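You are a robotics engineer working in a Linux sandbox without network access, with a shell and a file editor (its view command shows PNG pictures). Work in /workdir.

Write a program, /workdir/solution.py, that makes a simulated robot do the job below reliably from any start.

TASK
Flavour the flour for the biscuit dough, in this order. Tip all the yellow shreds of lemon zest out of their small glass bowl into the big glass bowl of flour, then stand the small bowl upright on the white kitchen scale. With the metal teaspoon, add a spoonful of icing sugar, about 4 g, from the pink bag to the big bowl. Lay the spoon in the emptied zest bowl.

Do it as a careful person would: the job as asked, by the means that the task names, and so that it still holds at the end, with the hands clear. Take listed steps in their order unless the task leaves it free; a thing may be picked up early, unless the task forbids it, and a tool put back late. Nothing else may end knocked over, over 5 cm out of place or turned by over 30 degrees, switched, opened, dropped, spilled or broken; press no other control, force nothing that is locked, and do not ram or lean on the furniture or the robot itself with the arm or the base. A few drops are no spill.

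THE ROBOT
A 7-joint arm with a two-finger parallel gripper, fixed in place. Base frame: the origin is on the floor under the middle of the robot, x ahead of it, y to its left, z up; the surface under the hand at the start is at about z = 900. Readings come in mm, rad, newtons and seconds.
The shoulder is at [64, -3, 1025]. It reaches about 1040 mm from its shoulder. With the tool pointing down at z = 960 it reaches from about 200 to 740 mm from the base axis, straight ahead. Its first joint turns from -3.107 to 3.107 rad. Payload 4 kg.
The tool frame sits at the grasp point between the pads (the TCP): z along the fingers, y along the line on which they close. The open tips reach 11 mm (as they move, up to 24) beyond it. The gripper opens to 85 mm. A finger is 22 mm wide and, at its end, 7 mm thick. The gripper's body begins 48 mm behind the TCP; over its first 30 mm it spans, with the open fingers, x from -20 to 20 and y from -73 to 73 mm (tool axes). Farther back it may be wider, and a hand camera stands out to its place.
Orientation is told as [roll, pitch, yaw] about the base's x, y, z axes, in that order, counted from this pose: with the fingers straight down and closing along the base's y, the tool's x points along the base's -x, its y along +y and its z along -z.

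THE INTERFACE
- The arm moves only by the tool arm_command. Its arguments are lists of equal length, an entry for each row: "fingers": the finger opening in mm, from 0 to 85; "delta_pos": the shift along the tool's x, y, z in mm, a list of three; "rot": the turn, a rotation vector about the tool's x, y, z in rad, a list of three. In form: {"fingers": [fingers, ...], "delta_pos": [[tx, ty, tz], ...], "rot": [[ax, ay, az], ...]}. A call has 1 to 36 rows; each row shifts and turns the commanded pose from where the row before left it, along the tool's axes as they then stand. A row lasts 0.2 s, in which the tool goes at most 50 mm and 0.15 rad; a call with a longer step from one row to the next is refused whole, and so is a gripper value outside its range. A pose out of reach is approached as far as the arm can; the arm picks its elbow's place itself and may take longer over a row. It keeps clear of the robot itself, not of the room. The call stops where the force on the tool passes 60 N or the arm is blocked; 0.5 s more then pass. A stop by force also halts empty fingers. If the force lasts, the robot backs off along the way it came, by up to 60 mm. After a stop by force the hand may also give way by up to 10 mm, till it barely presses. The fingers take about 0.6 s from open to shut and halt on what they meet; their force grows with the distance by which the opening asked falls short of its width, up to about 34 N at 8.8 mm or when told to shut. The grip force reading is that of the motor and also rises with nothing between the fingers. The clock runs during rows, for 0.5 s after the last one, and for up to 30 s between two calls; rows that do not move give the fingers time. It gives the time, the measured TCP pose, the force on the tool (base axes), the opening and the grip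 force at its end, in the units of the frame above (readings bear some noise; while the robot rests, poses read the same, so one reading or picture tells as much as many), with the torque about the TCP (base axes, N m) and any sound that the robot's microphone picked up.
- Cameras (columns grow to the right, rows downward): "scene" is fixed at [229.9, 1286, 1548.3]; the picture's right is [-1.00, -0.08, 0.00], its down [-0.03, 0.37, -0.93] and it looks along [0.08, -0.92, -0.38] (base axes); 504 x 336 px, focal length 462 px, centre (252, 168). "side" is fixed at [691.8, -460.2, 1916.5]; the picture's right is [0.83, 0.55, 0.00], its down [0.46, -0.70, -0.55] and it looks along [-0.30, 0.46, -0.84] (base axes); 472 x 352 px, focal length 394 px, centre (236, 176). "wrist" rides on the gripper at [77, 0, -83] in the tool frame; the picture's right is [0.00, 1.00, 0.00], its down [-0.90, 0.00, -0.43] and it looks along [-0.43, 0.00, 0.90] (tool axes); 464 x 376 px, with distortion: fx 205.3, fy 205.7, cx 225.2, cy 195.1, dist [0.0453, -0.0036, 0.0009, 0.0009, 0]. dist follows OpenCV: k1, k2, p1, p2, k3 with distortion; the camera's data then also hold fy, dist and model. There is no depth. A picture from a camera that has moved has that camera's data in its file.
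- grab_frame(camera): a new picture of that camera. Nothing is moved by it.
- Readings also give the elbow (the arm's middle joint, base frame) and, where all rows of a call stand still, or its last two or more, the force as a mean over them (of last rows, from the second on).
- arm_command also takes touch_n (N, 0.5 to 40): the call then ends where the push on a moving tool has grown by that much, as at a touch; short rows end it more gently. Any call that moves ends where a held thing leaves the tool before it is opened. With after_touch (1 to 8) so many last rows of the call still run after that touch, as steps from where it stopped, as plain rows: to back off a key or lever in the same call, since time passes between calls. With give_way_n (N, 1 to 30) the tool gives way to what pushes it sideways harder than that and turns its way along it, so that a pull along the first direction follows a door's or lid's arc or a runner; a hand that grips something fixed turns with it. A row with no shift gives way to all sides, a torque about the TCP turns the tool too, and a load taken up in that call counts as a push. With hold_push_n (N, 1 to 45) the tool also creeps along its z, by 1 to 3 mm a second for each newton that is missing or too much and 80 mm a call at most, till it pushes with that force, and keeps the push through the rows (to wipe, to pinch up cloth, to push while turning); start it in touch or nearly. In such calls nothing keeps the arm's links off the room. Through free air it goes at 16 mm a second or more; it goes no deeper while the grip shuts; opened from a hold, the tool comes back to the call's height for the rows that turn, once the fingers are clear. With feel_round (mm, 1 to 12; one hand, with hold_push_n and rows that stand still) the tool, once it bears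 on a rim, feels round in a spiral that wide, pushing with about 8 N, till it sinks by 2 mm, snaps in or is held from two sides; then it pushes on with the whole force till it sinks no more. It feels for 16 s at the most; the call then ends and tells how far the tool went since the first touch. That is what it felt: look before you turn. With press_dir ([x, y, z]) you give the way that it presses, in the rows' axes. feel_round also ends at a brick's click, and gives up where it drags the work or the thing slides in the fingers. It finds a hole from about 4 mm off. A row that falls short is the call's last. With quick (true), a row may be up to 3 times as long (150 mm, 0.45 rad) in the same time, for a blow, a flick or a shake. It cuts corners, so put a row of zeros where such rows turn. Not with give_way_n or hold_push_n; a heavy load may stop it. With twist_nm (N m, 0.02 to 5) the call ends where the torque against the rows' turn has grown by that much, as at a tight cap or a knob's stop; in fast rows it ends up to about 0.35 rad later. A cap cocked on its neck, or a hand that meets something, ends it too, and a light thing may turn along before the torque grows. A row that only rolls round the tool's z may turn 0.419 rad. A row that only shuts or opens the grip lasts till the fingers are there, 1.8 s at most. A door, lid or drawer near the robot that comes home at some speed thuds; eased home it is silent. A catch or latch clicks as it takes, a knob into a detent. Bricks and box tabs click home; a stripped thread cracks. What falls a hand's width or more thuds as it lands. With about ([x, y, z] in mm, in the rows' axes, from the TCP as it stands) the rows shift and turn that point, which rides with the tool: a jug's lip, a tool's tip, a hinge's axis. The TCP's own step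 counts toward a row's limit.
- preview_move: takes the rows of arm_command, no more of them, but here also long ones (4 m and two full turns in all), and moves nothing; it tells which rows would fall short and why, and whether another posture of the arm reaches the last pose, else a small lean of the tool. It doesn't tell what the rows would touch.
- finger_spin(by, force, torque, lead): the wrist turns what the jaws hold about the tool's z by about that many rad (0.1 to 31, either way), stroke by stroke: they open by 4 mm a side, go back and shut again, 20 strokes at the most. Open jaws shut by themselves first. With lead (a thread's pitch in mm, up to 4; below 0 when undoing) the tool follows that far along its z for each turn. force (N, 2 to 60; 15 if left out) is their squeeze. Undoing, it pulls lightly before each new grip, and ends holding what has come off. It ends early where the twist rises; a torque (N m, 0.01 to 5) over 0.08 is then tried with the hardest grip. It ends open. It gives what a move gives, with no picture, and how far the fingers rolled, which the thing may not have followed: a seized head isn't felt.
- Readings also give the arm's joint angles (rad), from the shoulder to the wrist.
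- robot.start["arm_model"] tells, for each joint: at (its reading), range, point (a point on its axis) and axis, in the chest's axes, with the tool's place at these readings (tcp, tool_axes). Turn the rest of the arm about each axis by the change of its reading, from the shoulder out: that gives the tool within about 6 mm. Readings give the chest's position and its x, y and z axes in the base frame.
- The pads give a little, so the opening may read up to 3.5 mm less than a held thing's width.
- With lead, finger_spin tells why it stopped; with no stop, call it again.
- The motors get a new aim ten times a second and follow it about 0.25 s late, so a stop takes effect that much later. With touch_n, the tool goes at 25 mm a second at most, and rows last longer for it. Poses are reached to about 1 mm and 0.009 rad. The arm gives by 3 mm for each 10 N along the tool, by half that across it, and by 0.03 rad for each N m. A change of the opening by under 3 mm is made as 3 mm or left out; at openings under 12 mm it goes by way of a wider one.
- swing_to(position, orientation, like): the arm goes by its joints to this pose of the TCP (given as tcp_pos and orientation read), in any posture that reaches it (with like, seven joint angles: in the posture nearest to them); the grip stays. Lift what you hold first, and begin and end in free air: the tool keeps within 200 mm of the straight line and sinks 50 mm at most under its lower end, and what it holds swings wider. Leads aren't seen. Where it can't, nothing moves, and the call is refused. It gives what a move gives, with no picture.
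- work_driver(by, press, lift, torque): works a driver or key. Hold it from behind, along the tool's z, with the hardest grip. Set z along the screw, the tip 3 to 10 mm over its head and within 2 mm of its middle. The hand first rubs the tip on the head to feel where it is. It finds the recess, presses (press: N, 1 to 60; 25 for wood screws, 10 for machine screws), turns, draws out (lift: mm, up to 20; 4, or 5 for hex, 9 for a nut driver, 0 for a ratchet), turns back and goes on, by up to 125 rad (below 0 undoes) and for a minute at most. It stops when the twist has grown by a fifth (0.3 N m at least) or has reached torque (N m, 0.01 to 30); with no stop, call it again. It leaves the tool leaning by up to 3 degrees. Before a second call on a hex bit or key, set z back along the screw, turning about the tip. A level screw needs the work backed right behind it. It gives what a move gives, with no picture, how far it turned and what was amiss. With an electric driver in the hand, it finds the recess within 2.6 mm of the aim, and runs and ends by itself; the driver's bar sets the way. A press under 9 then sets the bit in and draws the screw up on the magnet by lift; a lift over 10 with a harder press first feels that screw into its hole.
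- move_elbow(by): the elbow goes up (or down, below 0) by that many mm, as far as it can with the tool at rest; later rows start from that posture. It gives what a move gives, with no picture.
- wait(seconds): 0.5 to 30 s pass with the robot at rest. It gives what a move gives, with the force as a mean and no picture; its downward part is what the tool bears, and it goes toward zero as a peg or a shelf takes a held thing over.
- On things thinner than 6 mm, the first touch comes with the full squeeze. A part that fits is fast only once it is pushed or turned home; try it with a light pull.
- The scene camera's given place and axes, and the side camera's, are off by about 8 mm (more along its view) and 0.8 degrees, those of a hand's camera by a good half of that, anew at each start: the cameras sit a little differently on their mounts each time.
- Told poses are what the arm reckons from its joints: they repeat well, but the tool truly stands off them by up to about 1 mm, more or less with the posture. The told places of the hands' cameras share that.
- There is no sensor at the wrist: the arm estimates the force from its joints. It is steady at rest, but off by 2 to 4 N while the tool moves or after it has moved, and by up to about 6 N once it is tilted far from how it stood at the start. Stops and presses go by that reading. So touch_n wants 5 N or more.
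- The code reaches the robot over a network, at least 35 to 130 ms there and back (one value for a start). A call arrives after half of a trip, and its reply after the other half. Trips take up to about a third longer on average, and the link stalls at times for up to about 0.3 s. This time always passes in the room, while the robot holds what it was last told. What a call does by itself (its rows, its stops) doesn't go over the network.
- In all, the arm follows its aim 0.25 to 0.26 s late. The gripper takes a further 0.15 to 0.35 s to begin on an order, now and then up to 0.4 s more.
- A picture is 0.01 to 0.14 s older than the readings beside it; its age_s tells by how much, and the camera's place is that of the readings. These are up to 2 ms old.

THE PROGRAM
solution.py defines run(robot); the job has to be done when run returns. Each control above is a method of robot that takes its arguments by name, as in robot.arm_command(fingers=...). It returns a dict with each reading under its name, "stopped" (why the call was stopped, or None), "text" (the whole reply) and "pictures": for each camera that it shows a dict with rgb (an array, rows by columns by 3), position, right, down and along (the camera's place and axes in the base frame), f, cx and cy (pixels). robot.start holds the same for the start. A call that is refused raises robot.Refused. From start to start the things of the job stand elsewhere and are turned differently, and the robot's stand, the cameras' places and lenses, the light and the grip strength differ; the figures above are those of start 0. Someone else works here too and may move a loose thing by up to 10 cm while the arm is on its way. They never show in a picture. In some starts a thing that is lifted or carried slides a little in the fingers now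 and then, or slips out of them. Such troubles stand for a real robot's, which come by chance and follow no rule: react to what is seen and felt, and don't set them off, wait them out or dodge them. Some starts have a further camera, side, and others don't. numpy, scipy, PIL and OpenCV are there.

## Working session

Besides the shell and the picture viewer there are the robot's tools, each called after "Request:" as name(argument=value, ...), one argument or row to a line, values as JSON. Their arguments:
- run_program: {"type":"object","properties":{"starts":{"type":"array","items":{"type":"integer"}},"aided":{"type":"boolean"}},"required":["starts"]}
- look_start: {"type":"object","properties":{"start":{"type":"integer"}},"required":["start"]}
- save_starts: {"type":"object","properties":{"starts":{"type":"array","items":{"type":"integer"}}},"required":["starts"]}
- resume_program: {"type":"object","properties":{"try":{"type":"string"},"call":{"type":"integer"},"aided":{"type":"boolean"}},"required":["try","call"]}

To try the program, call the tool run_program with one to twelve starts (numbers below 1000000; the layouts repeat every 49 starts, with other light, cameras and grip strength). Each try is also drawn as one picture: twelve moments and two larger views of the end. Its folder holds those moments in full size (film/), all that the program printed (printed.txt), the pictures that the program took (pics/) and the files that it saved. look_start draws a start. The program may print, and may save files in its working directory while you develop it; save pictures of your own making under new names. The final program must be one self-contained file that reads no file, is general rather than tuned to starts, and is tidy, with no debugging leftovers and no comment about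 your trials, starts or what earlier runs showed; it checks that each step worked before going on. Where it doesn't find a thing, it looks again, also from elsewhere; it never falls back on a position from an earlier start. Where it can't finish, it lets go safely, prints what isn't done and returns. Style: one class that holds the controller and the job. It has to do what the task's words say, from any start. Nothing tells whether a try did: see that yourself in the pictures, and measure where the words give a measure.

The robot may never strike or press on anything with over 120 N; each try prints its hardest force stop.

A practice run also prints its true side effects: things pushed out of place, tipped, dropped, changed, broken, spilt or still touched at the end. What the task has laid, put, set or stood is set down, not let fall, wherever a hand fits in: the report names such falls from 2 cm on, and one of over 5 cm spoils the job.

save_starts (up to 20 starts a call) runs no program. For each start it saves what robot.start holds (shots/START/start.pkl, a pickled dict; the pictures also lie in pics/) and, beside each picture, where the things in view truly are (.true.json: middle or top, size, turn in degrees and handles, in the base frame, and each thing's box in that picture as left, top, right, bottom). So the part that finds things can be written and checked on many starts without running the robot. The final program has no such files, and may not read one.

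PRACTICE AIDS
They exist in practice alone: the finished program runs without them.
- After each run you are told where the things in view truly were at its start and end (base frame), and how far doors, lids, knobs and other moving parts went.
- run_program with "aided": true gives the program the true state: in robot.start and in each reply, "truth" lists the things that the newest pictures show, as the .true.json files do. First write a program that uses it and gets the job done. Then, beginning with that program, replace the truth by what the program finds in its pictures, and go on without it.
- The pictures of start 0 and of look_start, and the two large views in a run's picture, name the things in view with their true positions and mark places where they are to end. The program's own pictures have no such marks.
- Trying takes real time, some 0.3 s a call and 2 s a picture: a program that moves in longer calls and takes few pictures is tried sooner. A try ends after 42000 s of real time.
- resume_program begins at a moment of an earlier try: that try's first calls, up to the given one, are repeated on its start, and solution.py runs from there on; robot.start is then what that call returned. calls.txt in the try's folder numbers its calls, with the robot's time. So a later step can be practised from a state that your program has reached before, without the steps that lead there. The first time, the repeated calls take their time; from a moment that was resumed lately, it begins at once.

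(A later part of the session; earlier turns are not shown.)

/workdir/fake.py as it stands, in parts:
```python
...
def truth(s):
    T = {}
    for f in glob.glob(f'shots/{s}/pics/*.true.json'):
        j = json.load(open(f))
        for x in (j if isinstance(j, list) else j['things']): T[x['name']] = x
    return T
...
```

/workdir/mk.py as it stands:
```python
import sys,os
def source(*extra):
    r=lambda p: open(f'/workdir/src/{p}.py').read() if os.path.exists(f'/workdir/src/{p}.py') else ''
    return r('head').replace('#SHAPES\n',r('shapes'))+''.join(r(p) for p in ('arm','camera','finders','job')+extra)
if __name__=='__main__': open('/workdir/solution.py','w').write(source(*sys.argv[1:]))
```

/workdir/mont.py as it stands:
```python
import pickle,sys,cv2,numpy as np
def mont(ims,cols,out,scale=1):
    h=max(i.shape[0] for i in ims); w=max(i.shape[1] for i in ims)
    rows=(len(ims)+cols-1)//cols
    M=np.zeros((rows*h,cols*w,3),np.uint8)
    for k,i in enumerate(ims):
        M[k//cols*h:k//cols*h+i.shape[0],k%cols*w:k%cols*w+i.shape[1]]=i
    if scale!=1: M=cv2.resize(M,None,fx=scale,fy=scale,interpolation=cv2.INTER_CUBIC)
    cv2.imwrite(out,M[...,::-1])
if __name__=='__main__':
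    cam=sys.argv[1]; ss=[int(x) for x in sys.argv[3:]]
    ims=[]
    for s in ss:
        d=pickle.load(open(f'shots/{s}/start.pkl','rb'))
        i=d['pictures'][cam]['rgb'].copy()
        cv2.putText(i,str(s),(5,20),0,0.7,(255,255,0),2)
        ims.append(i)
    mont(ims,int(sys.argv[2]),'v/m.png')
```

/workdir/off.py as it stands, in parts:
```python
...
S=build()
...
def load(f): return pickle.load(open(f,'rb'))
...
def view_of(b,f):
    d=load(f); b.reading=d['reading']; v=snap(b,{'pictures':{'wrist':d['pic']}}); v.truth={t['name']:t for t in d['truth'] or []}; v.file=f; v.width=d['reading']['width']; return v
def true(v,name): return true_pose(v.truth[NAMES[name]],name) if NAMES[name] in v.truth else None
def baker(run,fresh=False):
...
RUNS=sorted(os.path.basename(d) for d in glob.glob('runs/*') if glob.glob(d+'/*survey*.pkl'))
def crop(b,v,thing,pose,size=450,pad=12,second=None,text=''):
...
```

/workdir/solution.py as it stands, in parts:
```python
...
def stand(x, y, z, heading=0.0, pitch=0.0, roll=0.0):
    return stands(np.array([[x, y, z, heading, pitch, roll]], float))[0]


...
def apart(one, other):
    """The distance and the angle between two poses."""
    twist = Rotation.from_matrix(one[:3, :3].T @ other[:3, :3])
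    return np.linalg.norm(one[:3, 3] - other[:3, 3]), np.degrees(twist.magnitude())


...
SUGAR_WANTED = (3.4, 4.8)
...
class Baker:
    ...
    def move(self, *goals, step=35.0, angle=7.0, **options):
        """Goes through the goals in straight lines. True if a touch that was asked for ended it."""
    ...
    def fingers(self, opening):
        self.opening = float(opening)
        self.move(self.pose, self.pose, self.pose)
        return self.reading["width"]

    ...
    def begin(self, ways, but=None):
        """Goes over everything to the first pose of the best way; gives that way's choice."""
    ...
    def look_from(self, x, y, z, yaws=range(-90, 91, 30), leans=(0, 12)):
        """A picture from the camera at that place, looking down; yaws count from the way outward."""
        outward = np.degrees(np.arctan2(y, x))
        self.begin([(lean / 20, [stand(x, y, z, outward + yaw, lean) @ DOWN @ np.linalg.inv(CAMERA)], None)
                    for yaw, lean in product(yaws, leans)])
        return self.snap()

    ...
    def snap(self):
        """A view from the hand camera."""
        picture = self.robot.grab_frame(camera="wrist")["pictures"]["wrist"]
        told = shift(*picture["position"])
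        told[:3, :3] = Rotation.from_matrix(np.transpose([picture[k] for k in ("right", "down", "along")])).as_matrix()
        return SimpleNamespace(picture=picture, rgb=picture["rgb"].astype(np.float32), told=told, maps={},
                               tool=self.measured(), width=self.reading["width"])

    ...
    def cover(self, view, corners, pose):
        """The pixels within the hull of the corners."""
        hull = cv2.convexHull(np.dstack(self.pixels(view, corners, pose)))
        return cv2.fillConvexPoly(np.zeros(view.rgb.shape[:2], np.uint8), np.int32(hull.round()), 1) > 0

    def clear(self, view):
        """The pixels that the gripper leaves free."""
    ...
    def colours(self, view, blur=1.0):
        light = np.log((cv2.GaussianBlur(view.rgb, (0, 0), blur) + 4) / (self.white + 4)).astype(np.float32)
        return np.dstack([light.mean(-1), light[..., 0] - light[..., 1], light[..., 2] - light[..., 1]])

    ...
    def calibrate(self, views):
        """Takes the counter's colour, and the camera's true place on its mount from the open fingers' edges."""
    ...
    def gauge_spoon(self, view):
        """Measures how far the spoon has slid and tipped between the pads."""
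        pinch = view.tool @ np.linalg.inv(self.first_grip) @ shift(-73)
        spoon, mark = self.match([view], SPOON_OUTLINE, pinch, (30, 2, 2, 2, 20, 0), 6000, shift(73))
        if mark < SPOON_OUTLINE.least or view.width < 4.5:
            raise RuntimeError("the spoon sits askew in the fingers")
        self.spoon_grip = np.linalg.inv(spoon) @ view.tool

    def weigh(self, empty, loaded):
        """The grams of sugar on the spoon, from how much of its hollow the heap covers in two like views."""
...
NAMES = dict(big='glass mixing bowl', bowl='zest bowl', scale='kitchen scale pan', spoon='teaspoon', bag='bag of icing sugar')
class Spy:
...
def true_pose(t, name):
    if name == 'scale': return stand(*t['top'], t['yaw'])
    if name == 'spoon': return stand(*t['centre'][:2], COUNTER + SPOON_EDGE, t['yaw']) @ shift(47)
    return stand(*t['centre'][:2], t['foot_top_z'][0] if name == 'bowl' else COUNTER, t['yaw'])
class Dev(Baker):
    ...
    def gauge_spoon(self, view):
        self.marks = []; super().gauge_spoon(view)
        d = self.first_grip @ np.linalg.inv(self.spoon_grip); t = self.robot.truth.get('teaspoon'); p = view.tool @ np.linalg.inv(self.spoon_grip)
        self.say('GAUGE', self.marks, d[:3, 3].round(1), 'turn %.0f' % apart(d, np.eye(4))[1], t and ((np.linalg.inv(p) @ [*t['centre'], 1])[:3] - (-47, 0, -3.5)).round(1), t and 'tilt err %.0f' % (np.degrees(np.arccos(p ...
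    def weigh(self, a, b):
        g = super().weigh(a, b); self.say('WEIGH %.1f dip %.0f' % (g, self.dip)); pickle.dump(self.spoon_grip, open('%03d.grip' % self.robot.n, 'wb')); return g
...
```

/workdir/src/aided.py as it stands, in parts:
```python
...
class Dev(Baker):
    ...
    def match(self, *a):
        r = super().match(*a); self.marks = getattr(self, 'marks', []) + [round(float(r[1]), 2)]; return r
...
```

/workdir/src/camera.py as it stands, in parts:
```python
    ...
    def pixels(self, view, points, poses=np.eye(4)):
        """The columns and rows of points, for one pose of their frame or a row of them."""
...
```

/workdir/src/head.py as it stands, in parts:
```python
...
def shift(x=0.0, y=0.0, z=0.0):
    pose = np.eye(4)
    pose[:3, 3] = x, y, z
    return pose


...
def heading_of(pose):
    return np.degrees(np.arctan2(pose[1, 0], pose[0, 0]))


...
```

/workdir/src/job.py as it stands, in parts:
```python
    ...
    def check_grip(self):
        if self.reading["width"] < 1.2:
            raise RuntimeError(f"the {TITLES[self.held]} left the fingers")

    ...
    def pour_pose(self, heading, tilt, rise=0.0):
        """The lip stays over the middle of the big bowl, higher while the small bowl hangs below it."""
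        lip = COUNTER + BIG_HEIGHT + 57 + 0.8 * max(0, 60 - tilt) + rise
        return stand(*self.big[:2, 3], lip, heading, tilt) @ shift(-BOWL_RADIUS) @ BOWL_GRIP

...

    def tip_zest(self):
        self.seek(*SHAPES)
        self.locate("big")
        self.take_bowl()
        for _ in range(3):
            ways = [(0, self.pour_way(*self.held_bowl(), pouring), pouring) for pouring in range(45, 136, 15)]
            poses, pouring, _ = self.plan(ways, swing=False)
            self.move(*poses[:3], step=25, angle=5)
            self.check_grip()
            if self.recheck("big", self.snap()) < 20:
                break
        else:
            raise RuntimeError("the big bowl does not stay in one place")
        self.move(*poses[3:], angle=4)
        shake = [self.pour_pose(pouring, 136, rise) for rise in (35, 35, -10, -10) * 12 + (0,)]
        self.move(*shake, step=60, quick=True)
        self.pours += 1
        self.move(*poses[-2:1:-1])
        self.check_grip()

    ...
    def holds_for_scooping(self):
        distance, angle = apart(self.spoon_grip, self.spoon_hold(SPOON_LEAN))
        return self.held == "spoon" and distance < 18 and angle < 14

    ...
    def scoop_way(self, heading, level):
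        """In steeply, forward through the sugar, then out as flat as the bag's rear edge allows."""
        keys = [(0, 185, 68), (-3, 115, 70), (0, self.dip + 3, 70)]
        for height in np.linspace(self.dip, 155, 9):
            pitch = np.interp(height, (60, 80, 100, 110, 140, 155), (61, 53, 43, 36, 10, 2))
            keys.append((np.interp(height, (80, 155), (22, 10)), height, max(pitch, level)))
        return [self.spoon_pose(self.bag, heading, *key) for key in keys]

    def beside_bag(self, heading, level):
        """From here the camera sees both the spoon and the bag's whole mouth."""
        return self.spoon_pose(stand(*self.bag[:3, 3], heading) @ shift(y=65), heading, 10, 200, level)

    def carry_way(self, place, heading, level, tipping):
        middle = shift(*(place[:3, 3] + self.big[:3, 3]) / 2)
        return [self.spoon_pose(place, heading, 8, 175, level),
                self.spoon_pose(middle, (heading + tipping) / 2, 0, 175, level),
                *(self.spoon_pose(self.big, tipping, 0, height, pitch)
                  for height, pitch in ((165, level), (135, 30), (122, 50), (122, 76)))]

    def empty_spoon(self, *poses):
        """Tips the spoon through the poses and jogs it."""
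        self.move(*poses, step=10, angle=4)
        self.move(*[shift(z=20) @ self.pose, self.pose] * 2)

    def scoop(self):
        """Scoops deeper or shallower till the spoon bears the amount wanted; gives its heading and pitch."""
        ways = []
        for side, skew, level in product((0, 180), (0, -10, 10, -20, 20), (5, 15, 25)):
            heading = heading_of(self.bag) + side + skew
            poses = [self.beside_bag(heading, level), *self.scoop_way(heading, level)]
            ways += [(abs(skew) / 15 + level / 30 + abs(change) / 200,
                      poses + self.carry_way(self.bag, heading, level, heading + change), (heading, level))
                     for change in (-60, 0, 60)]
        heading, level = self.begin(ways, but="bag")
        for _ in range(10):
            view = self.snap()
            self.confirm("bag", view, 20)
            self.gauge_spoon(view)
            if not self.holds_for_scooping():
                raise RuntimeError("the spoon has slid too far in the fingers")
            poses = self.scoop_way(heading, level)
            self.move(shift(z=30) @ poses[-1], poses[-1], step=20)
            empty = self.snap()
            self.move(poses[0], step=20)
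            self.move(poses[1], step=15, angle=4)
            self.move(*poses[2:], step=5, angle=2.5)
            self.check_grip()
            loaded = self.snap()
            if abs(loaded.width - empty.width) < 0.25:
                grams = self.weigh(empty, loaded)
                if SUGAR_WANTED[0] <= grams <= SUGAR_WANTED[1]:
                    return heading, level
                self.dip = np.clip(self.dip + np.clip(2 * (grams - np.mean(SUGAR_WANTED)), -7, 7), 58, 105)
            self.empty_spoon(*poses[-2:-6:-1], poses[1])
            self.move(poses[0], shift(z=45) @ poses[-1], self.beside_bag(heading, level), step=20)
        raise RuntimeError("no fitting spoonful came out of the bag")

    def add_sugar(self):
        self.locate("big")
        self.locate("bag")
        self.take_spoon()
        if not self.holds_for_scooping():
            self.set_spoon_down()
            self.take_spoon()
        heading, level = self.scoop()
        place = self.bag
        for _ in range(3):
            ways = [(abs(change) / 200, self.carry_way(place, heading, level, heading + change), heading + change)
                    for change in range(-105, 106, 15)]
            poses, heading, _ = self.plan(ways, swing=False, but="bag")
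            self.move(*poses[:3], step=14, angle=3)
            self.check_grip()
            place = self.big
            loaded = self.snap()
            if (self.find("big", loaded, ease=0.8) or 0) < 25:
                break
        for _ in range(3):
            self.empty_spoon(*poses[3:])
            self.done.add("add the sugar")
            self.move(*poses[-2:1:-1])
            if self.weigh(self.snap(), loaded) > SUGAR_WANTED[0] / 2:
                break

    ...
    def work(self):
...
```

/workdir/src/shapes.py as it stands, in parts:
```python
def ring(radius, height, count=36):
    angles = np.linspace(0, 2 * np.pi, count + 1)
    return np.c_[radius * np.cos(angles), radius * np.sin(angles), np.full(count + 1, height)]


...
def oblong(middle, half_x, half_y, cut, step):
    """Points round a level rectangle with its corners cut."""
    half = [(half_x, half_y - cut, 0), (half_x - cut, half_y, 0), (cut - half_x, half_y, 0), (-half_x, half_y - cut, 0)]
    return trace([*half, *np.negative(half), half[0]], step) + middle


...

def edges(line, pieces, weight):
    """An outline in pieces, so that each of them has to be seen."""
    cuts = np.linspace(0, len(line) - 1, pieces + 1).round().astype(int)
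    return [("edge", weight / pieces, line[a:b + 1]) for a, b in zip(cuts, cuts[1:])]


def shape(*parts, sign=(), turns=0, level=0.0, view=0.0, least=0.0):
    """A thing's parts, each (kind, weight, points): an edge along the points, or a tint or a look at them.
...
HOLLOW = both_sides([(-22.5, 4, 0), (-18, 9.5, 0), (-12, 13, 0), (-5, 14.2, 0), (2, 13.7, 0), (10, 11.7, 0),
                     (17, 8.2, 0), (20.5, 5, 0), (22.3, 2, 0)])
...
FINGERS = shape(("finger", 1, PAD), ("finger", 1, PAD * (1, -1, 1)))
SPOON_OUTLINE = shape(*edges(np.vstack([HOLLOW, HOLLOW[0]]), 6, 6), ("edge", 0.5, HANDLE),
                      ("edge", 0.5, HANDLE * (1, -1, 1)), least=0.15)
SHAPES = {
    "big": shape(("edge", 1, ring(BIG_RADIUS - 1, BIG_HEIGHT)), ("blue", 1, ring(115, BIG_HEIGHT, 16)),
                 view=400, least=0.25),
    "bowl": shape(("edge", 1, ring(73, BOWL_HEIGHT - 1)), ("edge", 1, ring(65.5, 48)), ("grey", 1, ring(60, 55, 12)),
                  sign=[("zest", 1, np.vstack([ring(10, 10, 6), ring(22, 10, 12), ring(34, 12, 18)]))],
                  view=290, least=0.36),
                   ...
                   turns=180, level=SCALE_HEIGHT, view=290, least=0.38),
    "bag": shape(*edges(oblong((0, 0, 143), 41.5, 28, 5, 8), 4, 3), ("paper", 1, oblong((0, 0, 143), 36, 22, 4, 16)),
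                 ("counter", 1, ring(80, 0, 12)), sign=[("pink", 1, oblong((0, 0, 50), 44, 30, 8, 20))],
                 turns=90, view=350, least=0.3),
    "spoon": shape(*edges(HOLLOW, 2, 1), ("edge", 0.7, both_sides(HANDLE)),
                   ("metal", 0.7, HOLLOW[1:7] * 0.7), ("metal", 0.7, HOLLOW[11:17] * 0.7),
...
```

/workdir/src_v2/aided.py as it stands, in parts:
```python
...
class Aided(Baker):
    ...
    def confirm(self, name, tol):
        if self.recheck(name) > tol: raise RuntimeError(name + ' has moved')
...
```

```bash
cd /workdir && cat > lg.sh <<'E'
#!/bin/bash
# lg.sh run [from to]: short log
sed -E 's/q \[[^]]*\]//; s/like \[[^]]*\]//; s/ +/ /g' runs/$1/log.txt | awk -v a=${2:-0} -v b=${3:-9999} '$1>=a && $1<=b' | cut -c1-${W:-200}
E
chmod +x lg.sh; for r in 024_start0 024_start12; do echo == $r; W=330 ./lg.sh $r | grep -E "^[0-9]+ [A-Z]"; done
```

```text
== 024_start0
9 SURVEY [0.46, 0.08, 0.26, 0.76, 0.15, 0.33, 0.6, 0.26, 0.28, 0.2, 0.63, 0.62, 0.22, 0.21, 0.25, 0.3, 0.39, 0.61, 0.5, 0.49, 0.47] cpu 9.9 ('big', 'err [-1.4 1.2] h 0 tilt 0') ('bowl', 'err [-0.3 0.7] h 0 tilt 0') ('scale', 'err [-1.3 -1.5] h -0 tilt None') ('bag', 'err [-1. 0.4] h 1 tilt 0') ('spoon', 'err [ 2. -0.3] h -2 tilt
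12 FIND big [0.72, 0.72] moved 1 err [-2.1 1.5] h 0 tilt 0
16 FIND scale [0.57, 0.57] moved 1 err [-1.1 -0.9] h -0 tilt None
21 FIND bowl [0.73, 0.73] moved 1 err [-0.2 1.4] h 0 tilt 0
27 FIND bowl [0.46, 0.46] moved 3 err [2.5 2.1] h 0 tilt 0
34 FIND big [0.31, 0.31] moved 5 err [-6.7 2. ] h 0 tilt 0
41 FIND scale [0.47, 0.47] moved 1 err [-0.9 0. ] h 0 tilt None
50 FIND bowl [0.63, 0.63] moved 2 err [ 0.6 -0.8] h 0 tilt 0
50 ZEST False
54 FIND big [0.73, 0.73] moved 6 err [-1. 1.2] h 0 tilt 0
57 FIND bag [0.52, 0.52] moved 1 err [-0.4 0.1] h 2 tilt 0
62 FIND spoon [0.6, 0.6] moved 1 err [2.1 0.9] h -1 tilt 0
67 FIND spoon [0.64, 0.64] moved 2 err [ 0.8 -0.1] h -1 tilt 0
71 FIND spoon [0.47, 0.47] moved 0 err [ 1.2 -0.1] h -1 tilt 0
74 GAUGE [0.45] [ 2. 0.3 -0.9] turn 2 [-1.9 -1. -0.7] tilt err 1
79 FIND bag [0.36, 0.36] moved 1 err [-0. 0.8] h 1 tilt 0
79 GAUGE [0.44] [ 0.1 -0.5 0.5] turn 2 [-1.2 -0.9 -0.8] tilt err 1
85 WEIGH 2.9 dip 80
89 FIND bag [0.36, 0.36] moved 1 err [-0.4 0.2] h 1 tilt 0
89 GAUGE [0.5] [-0.2 -0.8 0.9] turn 2 [-0.6 -0.9 1. ] tilt err -1
95 WEIGH 2.9 dip 78
99 FIND bag [0.35, 0.35] moved 1 err [0.1 0.7] h 1 tilt 0
99 GAUGE [0.44] [-0.5 -0.4 -2.7] turn 1 [0. 0.5 2.3] tilt err 1
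106 WEIGH 2.5 dip 75
110 FIND bag [0.34, 0.34] moved 1 err [-0.7 -0.4] h 2 tilt 0
110 GAUGE [0.43] [-0.3 0. -3.2] turn 2 [-0. -0.4 2.6] tilt err 2
117 WEIGH 3.7 dip 72
119 FIND big [0.44, 0.44] moved 1 err [-2.1 1.1] h 0 tilt 0
123 WEIGH 2.9 dip 72
127 FIND bowl [0.59, 0.59] moved 1 err [-0.3 -0.3] h 0 tilt 0
127 GAUGE [0.53] [ 1. -0.1 -1. ] turn 0 [-0.8 -0. 0.8] tilt err 0
137 FIND bowl [0.56, 0.56] moved 2 err [ 1.4 -1.4] h 0 tilt 0
137 INBOWL True [0.33]
== 024_start12
9 SURVEY [0.44, 0.07, 0.15, 0.71, 0.19, 0.28, 0.62, 0.41, 0.21, 0.19, 0.62, 0.63, 0.24, 0.21, 0.21, 0.34, 0.45, 0.63, 0.58, 0.47, 0.52] cpu 10.0 ('big', 'err [-1.2 -0.1] h 0 tilt 0') ('bowl', 'err [-0.4 -0.8] h 0 tilt 0') ('scale', 'err [1.3 1.3] h -1 tilt None') ('bag', 'err [ 3.5 -1.8] h -1 tilt 0') ('spoon', 'err [3.7 1.7] h 
12 FIND big [0.75, 0.75] moved 3 err [1.7 0.2] h 0 tilt 0
16 FIND scale [0.6, 0.6] moved 1 err [1.2 0. ] h -0 tilt None
21 FIND bowl [0.66, 0.66] moved 3 err [2.3 0.6] h 0 tilt 0
27 FIND bowl [0.48, 0.48] moved 4 err [ 3. -3.3] h 0 tilt 0
34 FIND big [0.34, 0.34] moved 8 err [ 9. -1.9] h 0 tilt 0
41 FIND scale [0.48, 0.48] moved 2 err [ 1.2 -1.8] h -0 tilt None
50 FIND bowl [0.43, 0.72] moved 29 err [0.3 0.3] h 0 tilt 0
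50 ZEST True
54 FIND big [0.75, 0.75] moved 9 err [0.3 1.2] h 0 tilt 0
58 FIND bowl [0.75, 0.75] moved 1 err [-0.1 0.1] h 0 tilt 0
64 FIND bowl [0.5, 0.5] moved 4 err [ 3.3 -2.2] h 0 tilt 0
71 FIND big [0.32, 0.32] moved 6 err [-5. -0.6] h 0 tilt 0
78 FIND scale [0.4, 0.4] moved 0 err [ 1.2 -2. ] h -1 tilt None
87 FIND bowl [0.74, 0.74] moved 7 err [ 0.3 -0. ] h 0 tilt 0
87 ZEST True
91 FIND big [0.73, 0.73] moved 5 err [0. 1.1] h 0 tilt 0
95 FIND bowl [0.74, 0.74] moved 1 err [0.7 0.7] h 0 tilt 0
100 FIND bowl [0.53, 0.53] moved 4 err [ 3.5 -2.1] h 0 tilt 0
107 FIND big [0.36, 0.36] moved 7 err [ 5.5 -2.9] h 0 tilt 0
114 FIND scale [0.47, 0.47] moved 0 err [ 1.2 -1.8] h -0 tilt None
123 FIND bowl [0.49, 0.76] moved 27 err [-1. 1.3] h 0 tilt 0
123 ZEST False
127 FIND big [0.75, 0.75] moved 7 err [-0.3 1.1] h 0 tilt 0
130 FIND bag [0.48, 0.48] moved 3 err [ 1. -1.7] h 1 tilt 0
135 FIND spoon [0.68, 0.68] moved 1 err [3.5 0.4] h 0 tilt 0
140 FIND spoon [0.57, 0.57] moved 3 err [ 0.9 -0.6] h -0 tilt 0
144 FIND spoon [0.48, 0.48] moved 1 err [ 0.8 -1.2] h -1 tilt 0
147 GAUGE [0.22] [ 0.3 -0.7 0.5] turn 2 [-0.2 0.1 1.3] tilt err 1
152 FIND bag [0.27, 0.32] moved 17 err [ 2.8 -18.1] h 1 tilt 0
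152 GAUGE [0.49] [-3.2 -0.1 0.5] turn 1 [-0.5 -0.2 1.7] tilt err -0
158 WEIGH 3.1 dip 80
162 FIND bag [0.3, 0.3] moved 6 err [ 3.6 -19.8] h 10 tilt 0
162 GAUGE [0.49] [-3.4 -0.4 0.9] turn 2 [-0.5 0.6 1.4] tilt err -1
172 FIND bag [0.29, 0.29] moved 7 err [ 1.1 -20.7] h 8 tilt 0
172 GAUGE [0.5] [-5.1 -0.5 1. ] turn 1 [-0.1 1. 0.3] tilt err -1
178 WEIGH 2.0 dip 78
182 FIND bag [0.3, 0.3] moved 7 err [ 2.9 -19.7] h 9 tilt 0
182 GAUGE [0.49] [-5. -0.2 0.9] turn 1 [-1. 1. 1.] tilt err -0
193 FIND bag [0.28, 0.29] moved 10 err [ 0.9 -21. ] h 1 tilt 0
193 GAUGE [0.52] [-15.3 -0.4 -0.8] turn 0 [-0.3 0.8 0.6] tilt err -1
200 WEIGH 1.8 dip 74
204 FIND bag [0.31, 0.31] moved 14 err [ 2.9 -23.8] h 2 tilt 0
204 GAUGE [0.48] [-15. -0.3 -1.1] turn 1 [-0.5 0.6 0.7] tilt err -1
215 FIND bag [0.34, 0.34] moved 9 err [0.8 0.6] h 2 tilt 0
215 GAUGE [0.53] [-23.6 -0.3 -4.2] turn 3 [-0.7 0.1 0.5] tilt err -1
226 FIND big [0.74, 0.74] moved 0 err [0. 1.] h 0 tilt 0
229 FIND bag [0.48, 0.48] moved 2 err [ 0.8 -1. ] h 1 tilt 0
233 FIND spoon [0.64, 0.64] moved 0 err [ 7.5 -0.9] h 1 tilt 5
245 FIND spoon [0.63, 0.63] moved 1 err [ 7.5 -1.6] h 2 tilt 5
250 FIND spoon [0.62, 0.62] moved 6 err [ 1.5 -0.7] h 1 tilt 5
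254 FIND spoon [0.5, 0.49] moved 0 err [ 1.4 -0.5] h 0 tilt 5
257 GAUGE [0.34] [ 0.2 -0.4 0. ] turn 2 [-1.2 0.4 2.1] tilt err -2
261 FIND bag [0.34, 0.34] moved 2 err [-0.5 -2.4] h -2 tilt 0
261 GAUGE [0.51] [-1.1 -0.7 -1.2] turn 0 [-1.5 0.4 1.3] tilt err -1
268 WEIGH 2.1 dip 69
272 FIND bag [0.34, 0.34] moved 0 err [-0.6 -2.1] h -2 tilt 0
272 GAUGE [0.43] [-10. -0.3 -0.6] turn 1 [-0.9 -0.3 1. ] tilt err -2
279 WEIGH 5.1 dip 65
283 FIND bag [0.36, 0.36] moved 1 err [-0.9 -2.5] h -5 tilt 0
283 GAUGE [0.45] [-9. -0.2 -1.1] turn 1 [-2. -0.1 -0.1] tilt err -0
290 WEIGH 5.5 dip 67
294 FIND bag [0.33, 0.33] moved 0 err [-0.6 -2.6] h -3 tilt 0
294 GAUGE [0.39] [-9.8 -0.3 -0.3] turn 0 [-0.6 0. 0.2] tilt err -1
301 WEIGH 3.2 dip 70
305 FIND bag [0.34, 0.34] moved 0 err [-0.6 -2.4] h -4 tilt 0
305 GAUGE [0.43] [-13.1 -0.1 -1.8] turn 1 [-0.2 -0.1 1.5] tilt err -2
312 WEIGH 3.7 dip 68
314 FIND big [0.38, 0.38] moved 4 err [-3.7 0.2] h 0 tilt 0
318 WEIGH 3.9 dip 68
322 FIND bowl [0.49, 0.49] moved 3 err [-0.4 -1.4] h 0 tilt 0
322 GAUGE [0.47] [-17.9 -0.3 -3. ] turn 3 [-1.5 0.1 -0.2] tilt err 1
332 FIND bowl [0.72, 0.72] moved 1 err [-0.5 -0.3] h 0 tilt 0
332 INBOWL True [0.42]
```

View /workdir/runs/024_start12/film.png

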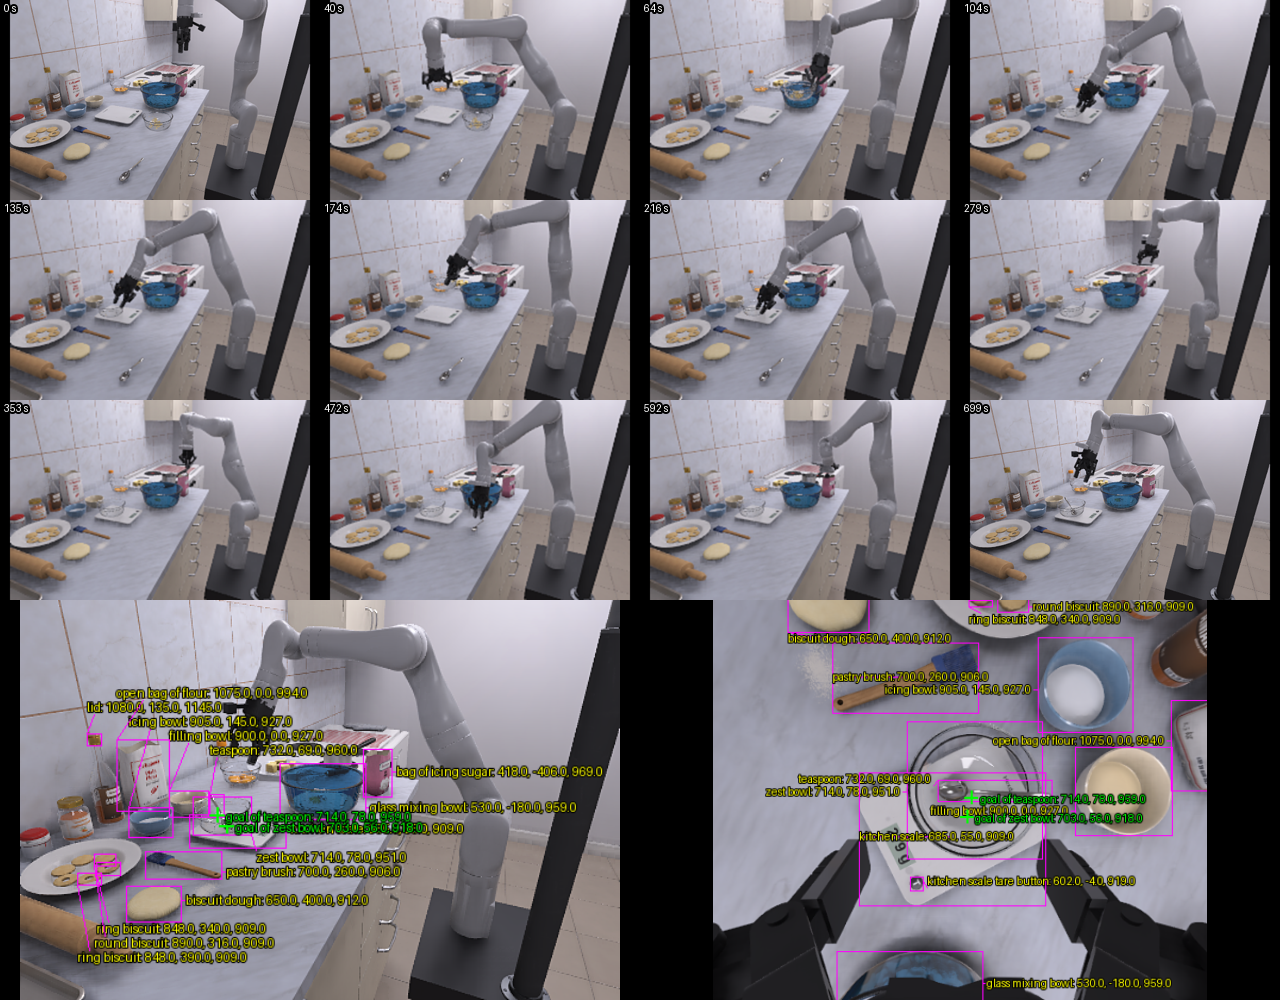

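```bash
cd /workdir && python - <<'E'
from off import *
ims=[]
for r,ns in (('024_start12',(152,162,193,215,261)),('024_start0',(79,))):
  b=baker(r)
  for n in ns:
    v=view_of(b,glob.glob(f'runs/{r}/{n:03d}*.pkl')[0]); t=true(v,'bag'); th=S.SHAPES['bag']
    p,m=b.match([v],th,t,(30,30,0,20,0,0),3000); ims.append(crop(b,v,th,p,300,second=t,text='%.2f'%m))
b=baker('024_start12')
for n in (50,87,123):
    v=view_of(b,glob.glob(f'runs/024_start12/{n:03d}*.pkl')[0]); ims.append(crop(b,v,S.shape(('x',1,S.ring(73,64,4))),true(v,'bowl'),300,pad=2))
for n in (41,78,147):
    ims.append(cv2.resize(np.uint8(load(glob.glob(f'runs/024_start12/{n:03d}*.pkl')[0])['pic']['rgb']),(300,243)))
mont(ims,6,'v/m.png')
E
```

```text
(no output)
```

View /workdir/v/m.png

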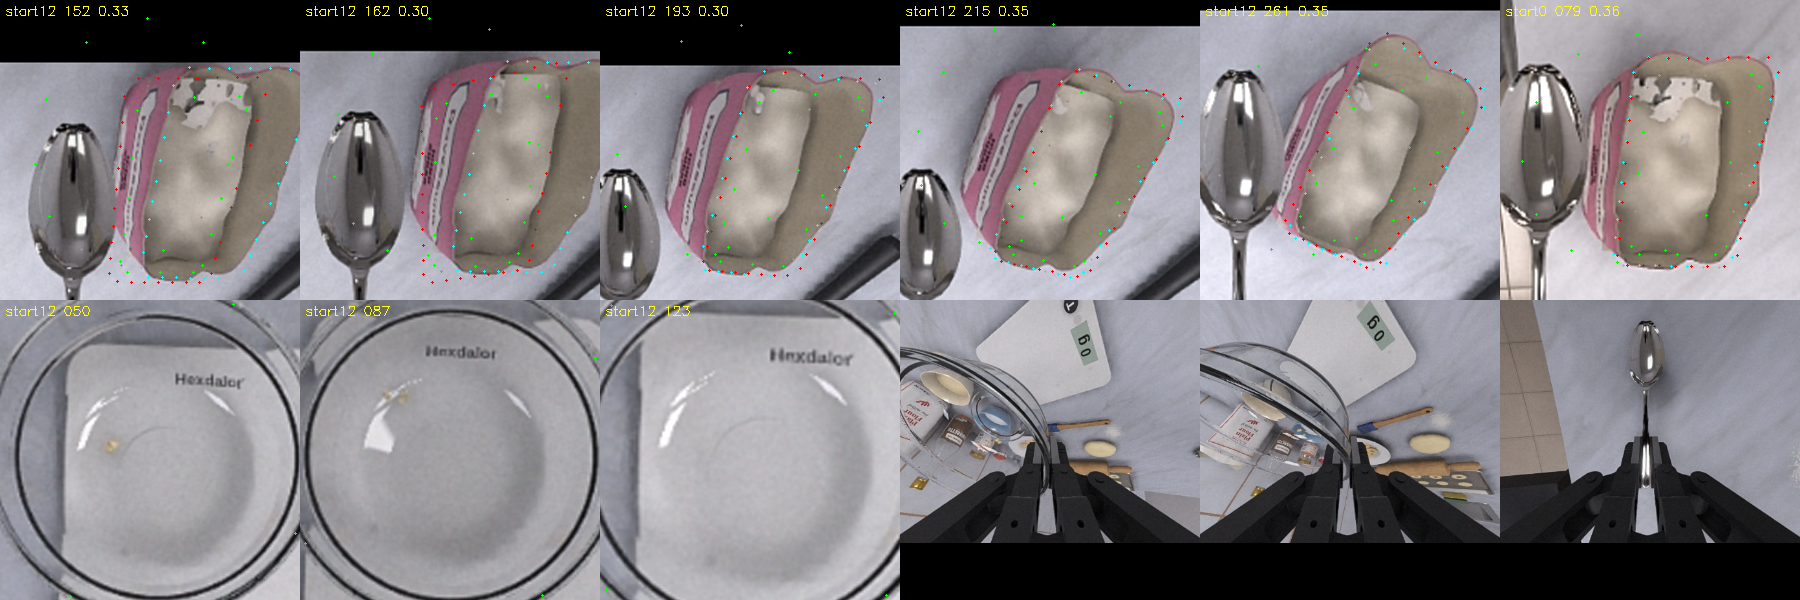

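```bash
cd /workdir && export OMP_NUM_THREADS=1 && python - <<'E'
from off import *
X,Y=np.meshgrid(np.arange(-60,60,0.125),np.arange(45,-45,-0.125))
def rect(b,v,t,z):
    u,w=b.pixels(v,np.c_[X.ravel(),Y.ravel(),0*X.ravel()+z],t)
    im=cv2.remap(np.float32(v.rgb/b.white*170),u.reshape(X.shape),w.reshape(X.shape),cv2.INTER_CUBIC)
    return im
def grid(im):
    im=np.uint8(np.clip(im,0,255)).copy()
    for x in range(-50,51,10):
        for y in range(-40,41,10): cv2.circle(im,((x+60)*8,(45-y)*8),2,(0,0,255),-1)
    return im
A=[]
for r in RUNS:
    fs=glob.glob(f'runs/{r}/*locate*=bag.pkl')[:1]
    for f in fs:
        b=baker(r); v=view_of(b,f); A.append(rect(b,v,true(v,'bag'),143))
print(len(A))
b=baker('024_start12'); ims=[grid(np.mean(A,0)),grid(A[3])]
for n in (215,):
    v=view_of(b,glob.glob(f'runs/024_start12/{n:03d}*.pkl')[0]); ims.append(grid(rect(b,v,true(v,'bag'),143)))
b=baker('020_start13'); v=view_of(b,glob.glob('runs/020_start13/070*')[0]); ims.append(grid(rect(b,v,true(v,'bag'),143)))
mont(ims,2,'v/m.png')
E
```

```text
14
```

View /workdir/v/m.png

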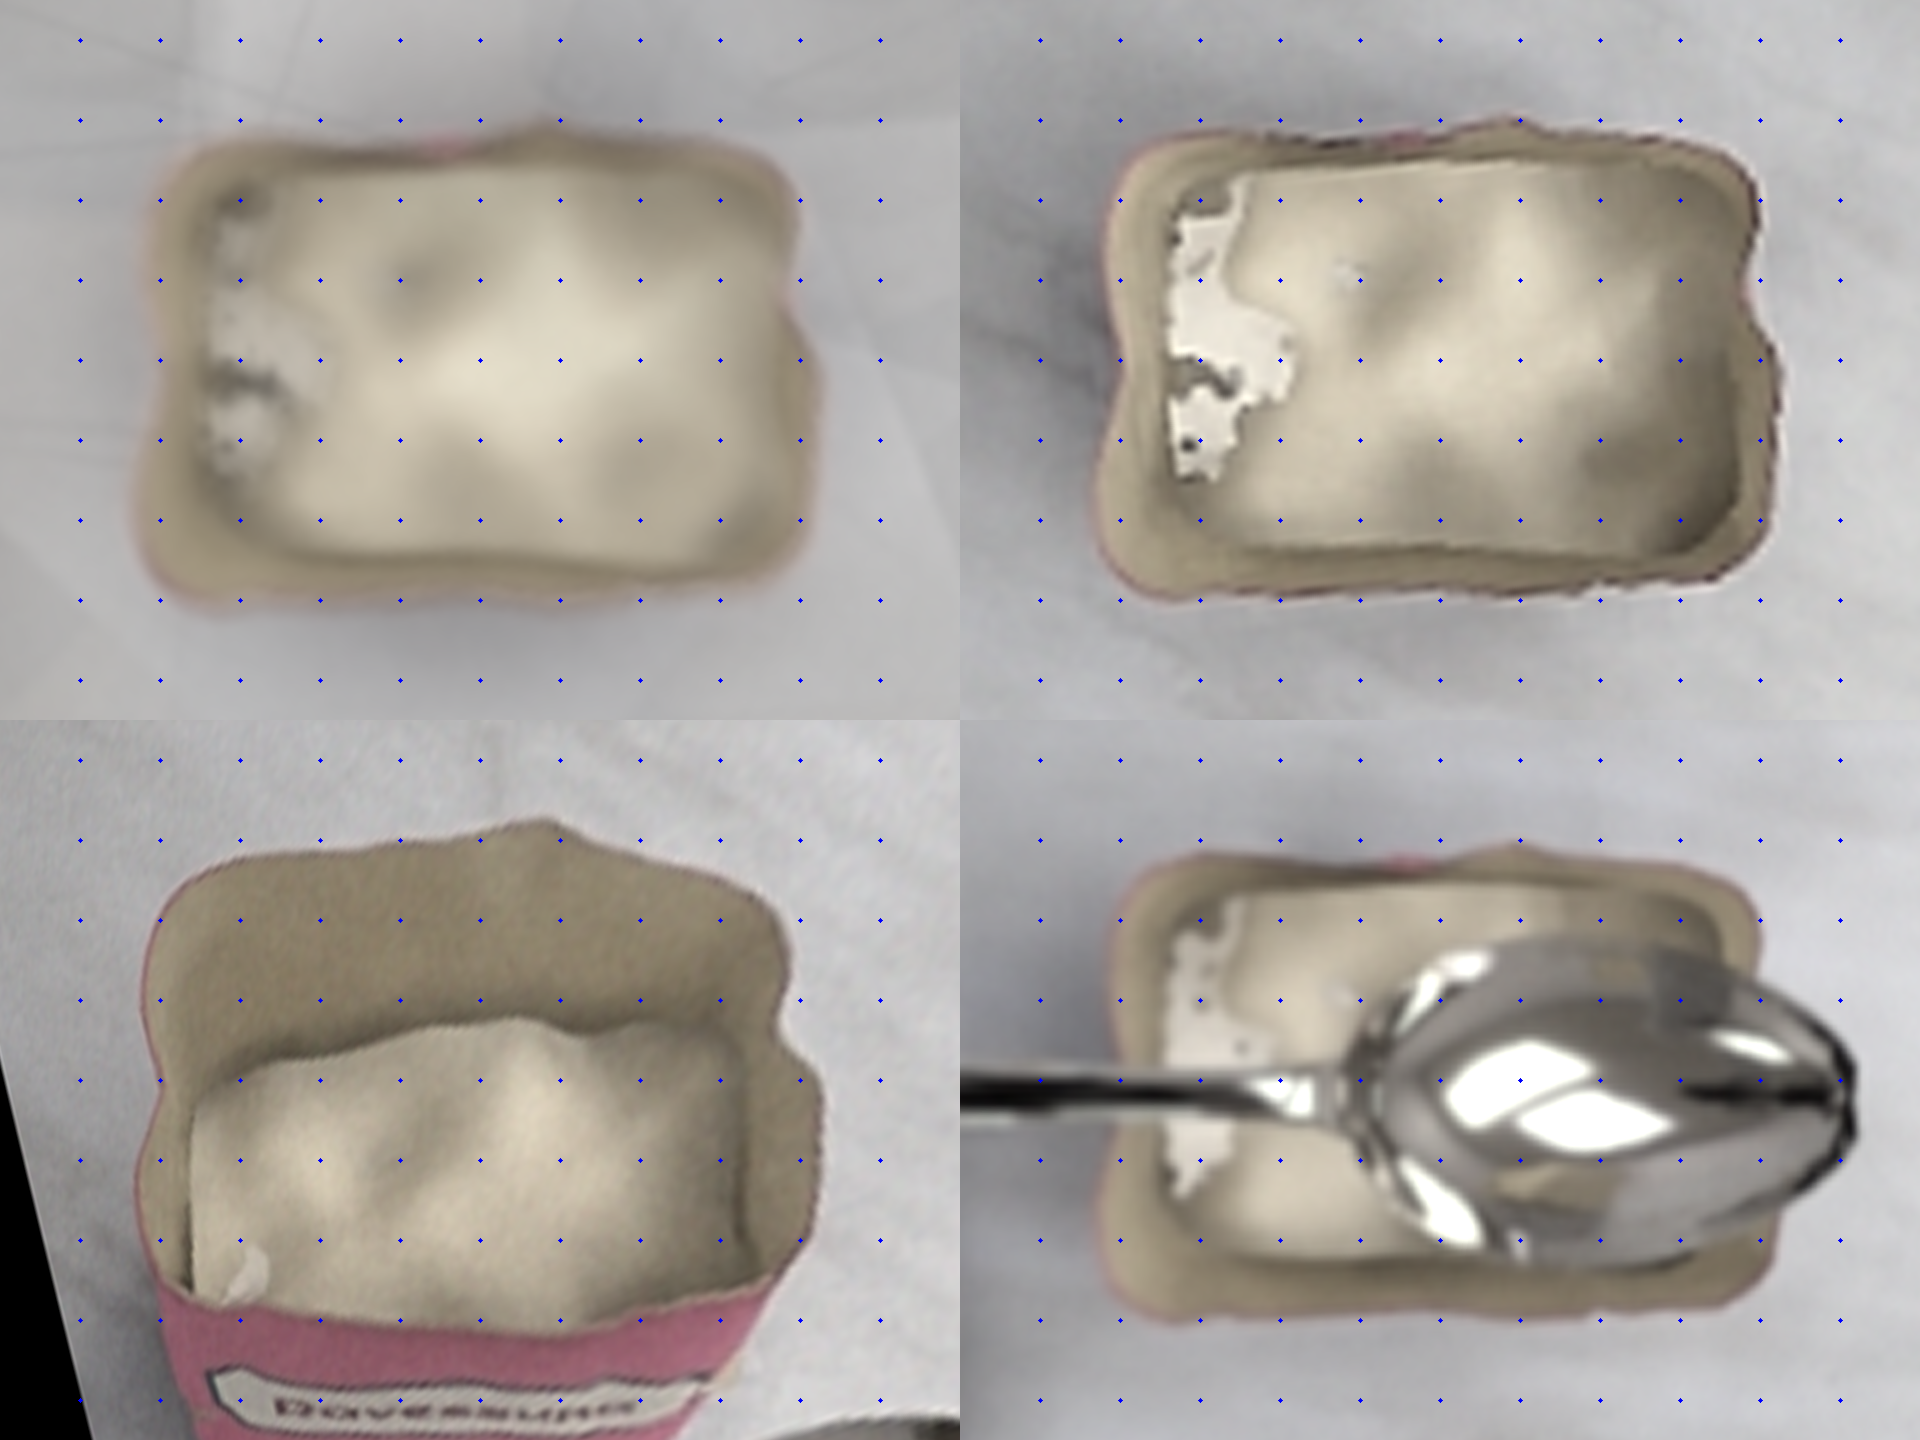

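```bash
cd /workdir && export OMP_NUM_THREADS=1 OPENBLAS_NUM_THREADS=1 && python - <<'E'
s=open('src/shapes.py').read()
s=s.replace('''def edges(line, pieces, weight):
    """An outline in pieces, so that each of them has to be seen."""
    cuts = np.linspace(0, len(line) - 1, pieces + 1).round().astype(int)
    return [("edge", weight / pieces, line[a:b + 1]) for a, b in zip(cuts, cuts[1:])]
''','''def split(kind, weight, line, pieces):
    """A part in pieces, so that each of them has to be seen."""
    cuts = np.linspace(0, len(line) - 1, pieces + 1).round().astype(int)
    return [(kind, weight / pieces, line[a:b + 1]) for a, b in zip(cuts, cuts[1:])]
''')
s=s.replace('*edges(np.vstack([HOLLOW, HOLLOW[0]]), 6, 6)','*split("edge", 6, np.vstack([HOLLOW, HOLLOW[0]]), 6)').replace('*edges(HOLLOW, 2, 1)','*split("edge", 1, HOLLOW, 2)')
a=s.index('    "bag": shape('); b=s.index('                 turns=90')
s=s[:a]+'''    "bag": shape(*split("edge", 3, oblong((0, 0, 143), 41.5, 28, 5, 8), 4),
                 *split("paper", 3, oblong((0, 0, 143), 37, 23.5, 4, 8), 6), ("counter", 1, ring(80, 0, 12)),
                 sign=[("pink", 1.3, oblong((0, 0, 50), 44, 30, 8, 20))],
'''+s[b:]
open('src/shapes.py','w').write(s)
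E
cat > t/bag.py <<'E'
import sys; sys.path.insert(0,'.')
from off import *
from multiprocessing import Pool
np.set_printoptions(suppress=True,linewidth=200)
o=S.oblong; sp=S.split; C=("counter", 1, S.ring(80, 0, 12))
V={'old':S.shape(*sp("edge",3,o((0,0,143),41.5,28,5,8),4),("paper",1,o((0,0,143),36,22,4,16)),C),
'new':S.SHAPES['bag'],
'p4':S.shape(*sp("edge",3,o((0,0,143),41.5,28,5,8),4),*sp("paper",3,o((0,0,143),38,24.5,4,8),4),C),
'e6':S.shape(*sp("edge",3,o((0,0,143),41.5,28,5,8),6),*sp("paper",4,o((0,0,143),38,24.5,4,6),8),C),
'e1':S.shape(*sp("edge",2,o((0,0,143),41.5,28,5,8),1),*sp("paper",4,o((0,0,143),38,24.5,4,6),8),C),
}
def one(f):
    b=baker(f.split('/')[1]); v=view_of(b,f); t=true(v,'bag'); out={}
    if t is None: return
    rate=b.rate
    for k,th in V.items():
        b.rate=rate
        p,m=b.match([v],th,t,(6,6,0,8,0,0),300); d=np.linalg.inv(t)@p
        b.rate=lambda v,th,P,bl: rate(v,th,P,bl)*(np.linalg.norm((P-t)[:,:2,3],axis=1)>10)
        pf,mf=b.match([v],th,S.shift(*t[:3,3]),(60,60,0,90,0,0),8000)
        out[k]=np.r_[d[:2,3],S.heading_of(d),m,mf/m]
    return f,out
G={'side':[f for r in sorted(glob.glob('runs/02[4-9]_*')+glob.glob('runs/0[3-9]?_*')) for f in glob.glob(r+'/*add_sugar.scoop.pkl') if abs(load(f)['reading']['tcp_pos'][2]-1112)<14 ][:40],'over':glob.glob('runs/*/*confirm.recheck=bag.pkl')[::2],'locate':glob.glob('runs/*/*look_from=bag.pkl')[::3]}
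cv2.setNumThreads(1)
for g,fs in G.items():
    with Pool(2) as P: R=[r for r in P.map(one,fs) if r]
    for k in V:
        e=np.array([r[1][k] for r in R]); print(g,k,len(e),'mean',e[:,:3].mean(0).round(1),'sd',e[:,:3].std(0).round(1),'mark',np.percentile(e[:,3],(0,50)).round(2),'rival',np.percentile(e[:,4],(50,90,100)).round(2))
E
python t/bag.py
```

```text
side old 8 mean [ 2.1  0.  -1.1] sd [0.8 0.5 0.7] mark [0.29 0.3 ] rival [0.81 0.87 0.89]
side new 8 mean [ 2.2  0.  -1.4] sd [0.8 0.5 0.7] mark [0.31 0.32] rival [0.72 0.75 0.75]
side p4 8 mean [ 2.3 -0.1 -1.7] sd [0.8 0.7 0.8] mark [0.3  0.31] rival [0.8  0.82 0.82]
side e6 8 mean [ 2.4 -0.  -1.8] sd [1.1 0.5 1. ] mark [0.28 0.3 ] rival [0.72 0.76 0.78]
side e1 8 mean [ 1.8 -0.3 -0.4] sd [1.3 0.6 1.5] mark [0.3  0.33] rival [0.86 0.95 0.98]
over old 21 mean [-0.7 -1.1  0.6] sd [0.9 1.1 1.1] mark [0.34 0.4 ] rival [0.69 0.81 0.9 ]
over new 21 mean [-0.6 -1.1  0.6] sd [0.9 1.2 1. ] mark [0.42 0.46] rival [0.65 0.76 0.81]
over p4 21 mean [-0.7 -1.1  0.6] sd [0.8 1.2 0.9] mark [0.42 0.48] rival [0.66 0.75 0.79]
over e6 21 mean [-0.6 -1.2  0.7] sd [0.8 1.1 1.1] mark [0.42 0.48] rival [0.67 0.8  0.84]
over e1 21 mean [-0.7 -1.1  1. ] sd [0.8 1.  0.8] mark [0.52 0.55] rival [0.69 0.77 0.83]
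locate old 26 mean [-0.6 -1.6  0.5] sd [0.8 1.3 0.6] mark [0.43 0.46] rival [0.61 0.68 0.69]
locate new 26 mean [-0.6 -1.6  0.5] sd [0.8 1.3 0.6] mark [0.49 0.55] rival [0.62 0.66 0.67]
locate p4 26 mean [-0.6 -1.6  0.6] sd [0.9 1.2 0.6] mark [0.52 0.56] rival [0.63 0.67 0.7 ]
locate e6 26 mean [-0.5 -1.7  0.7] sd [0.8 1.2 0.7] mark [0.53 0.57] rival [0.63 0.68 0.72]
locate e1 26 mean [-0.6 -1.7  0.8] sd [0.9 1.1 0.9] mark [0.57 0.64] rival [0.68 0.72 0.75]
```

```bash
cd /workdir && python - <<'E'
s=open('src/job.py').read()
def rep(a,b):
    global s
    assert s.count(a)==1,(s.count(a),a)
    s=s.replace(a,b)
a=s.index("    def beside_bag"); b=s.index("    def carry_way"); s=s[:a]+s[b:]
a=s.index("            poses = [self.beside_bag"); b=s.index("    def add_sugar")
s=s[:a]+'''            poses = self.scoop_way(heading, level)
            ways += [(abs(skew) / 15 + level / 30 + abs(change) / 200,
                      [poses[-1], *poses, *self.carry_way(self.bag, heading, level, heading + change)],
                      (heading, level)) for change in (-60, 0, 60)]
        heading, level = self.begin(ways, but="bag")
        for _ in range(10):
            hover, empty = self.pose, self.snap()
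            self.confirm("bag", empty, 20)
            self.gauge_spoon(empty)
            if not self.holds_for_scooping():
                raise RuntimeError("the spoon has slid too far in the fingers")
            poses = self.scoop_way(heading, level)
            self.move(poses[0], step=20)
            self.move(poses[1], step=15, angle=4)
            self.move(*poses[2:-1], hover, step=5, angle=2.5)
            self.check_grip()
            loaded = self.snap()
            if abs(loaded.width - empty.width) < 0.25:
                grams = self.weigh(empty, loaded)
                if SUGAR_WANTED[0] <= grams <= SUGAR_WANTED[1]:
                    return heading, level
                self.dip = np.clip(self.dip + np.clip(2 * (grams - np.mean(SUGAR_WANTED)), -7, 7), 58, 105)
            self.empty_spoon(*poses[-2:-7:-1], poses[1])
            self.move(poses[0], poses[-1], step=20)
        raise RuntimeError("no fitting spoonful came out of the bag")

'''+s[b:]
rep('''        for height in np.linspace(self.dip, 155, 9):''','''        for height in (*np.linspace(self.dip, 155, 9), 195):''')
rep('''        shake = [self.pour_pose(pouring, 136, rise) for rise in (35, 35, -10, -10) * 12 + (0,)]
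        self.move(*shake, step=60, quick=True)
''','''        self.shake(pouring)
''')
rep('''    def tip_zest(self):''','''    def shake(self, pouring):
        shake = [self.pour_pose(pouring, 136, rise) for rise in (35, 35, -10, -10) * 12 + (0,)]
        self.move(*shake, step=60, quick=True)

    def tip_zest(self):''')
open('src/job.py','w').write(s)
E
cat > src/x_shake.py <<'E'
class Quick(Dev):
    def tp(self, n): return true_pose(self.robot.truth[NAMES[n]], n)
    def survey(self):
        v = self.look_from(470, 0, 1330, [0]); self.calibrate([v]); self.mounting = np.eye(4)
        for n in SHAPES:
            if NAMES[n] in self.robot.truth: setattr(self, n, self.tp(n))
    def seek(self, *n):
        if self.big is None: self.survey()
    def locate(self, n):
        if n == 'bowl' and self.pours:
            self.fingers(85); v = self.look_from(*self.bowl[:2, 3] * min(1, 680 / np.linalg.norm(self.bowl[:2, 3])), 1190); self.bowl = self.tp(n); return v
    def recheck(self, n, v): return 0
    def zest_left(self, view):
        inside = (self.cover(view, np.vstack([ring(70, 60), ring(35, 0)]), self.bowl) & self.clear(view) & self.cover(view, SHAPES["scale"].parts[0][2], self.scale))
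        _, red, blue = self.colours(view, 0.8)[inside].T
        print('YELLOW', (red - blue > np.median(red - blue) + 0.13).sum(), 'off', apart(self.bowl, self.scale)[0].round()); return False
    def add_sugar(self): pass
    def lay_spoon(self): pass
    def shake(self, pouring):
        top = self.pour_pose(pouring, 136); f = stand(0, 0, 0, pouring)[:3, :3]
        def at(a, z): return shift(*f @ (a, 0, z)) @ top
        self.move(*SHAKE(at, lambda t: self.pour_pose(pouring, t)), top, step=150, angle=25, quick=True)
def run(robot):
    Quick(Spy(robot)).work()
E
cat > xs.sh <<'E'
python mk.py aided x_shake; echo "SHAKE = lambda at, tilt: $1" >> solution.py
E
chmod +x xs.sh; ./xs.sh "[at(30,25),at(30,25),at(-25,-5),at(-25,-5)]*4"; tail -2 solution.py
```

```text
    Quick(Spy(robot)).work()
SHAKE = lambda at, tilt: [at(30,25),at(30,25),at(-25,-5),at(-25,-5)]*4
```

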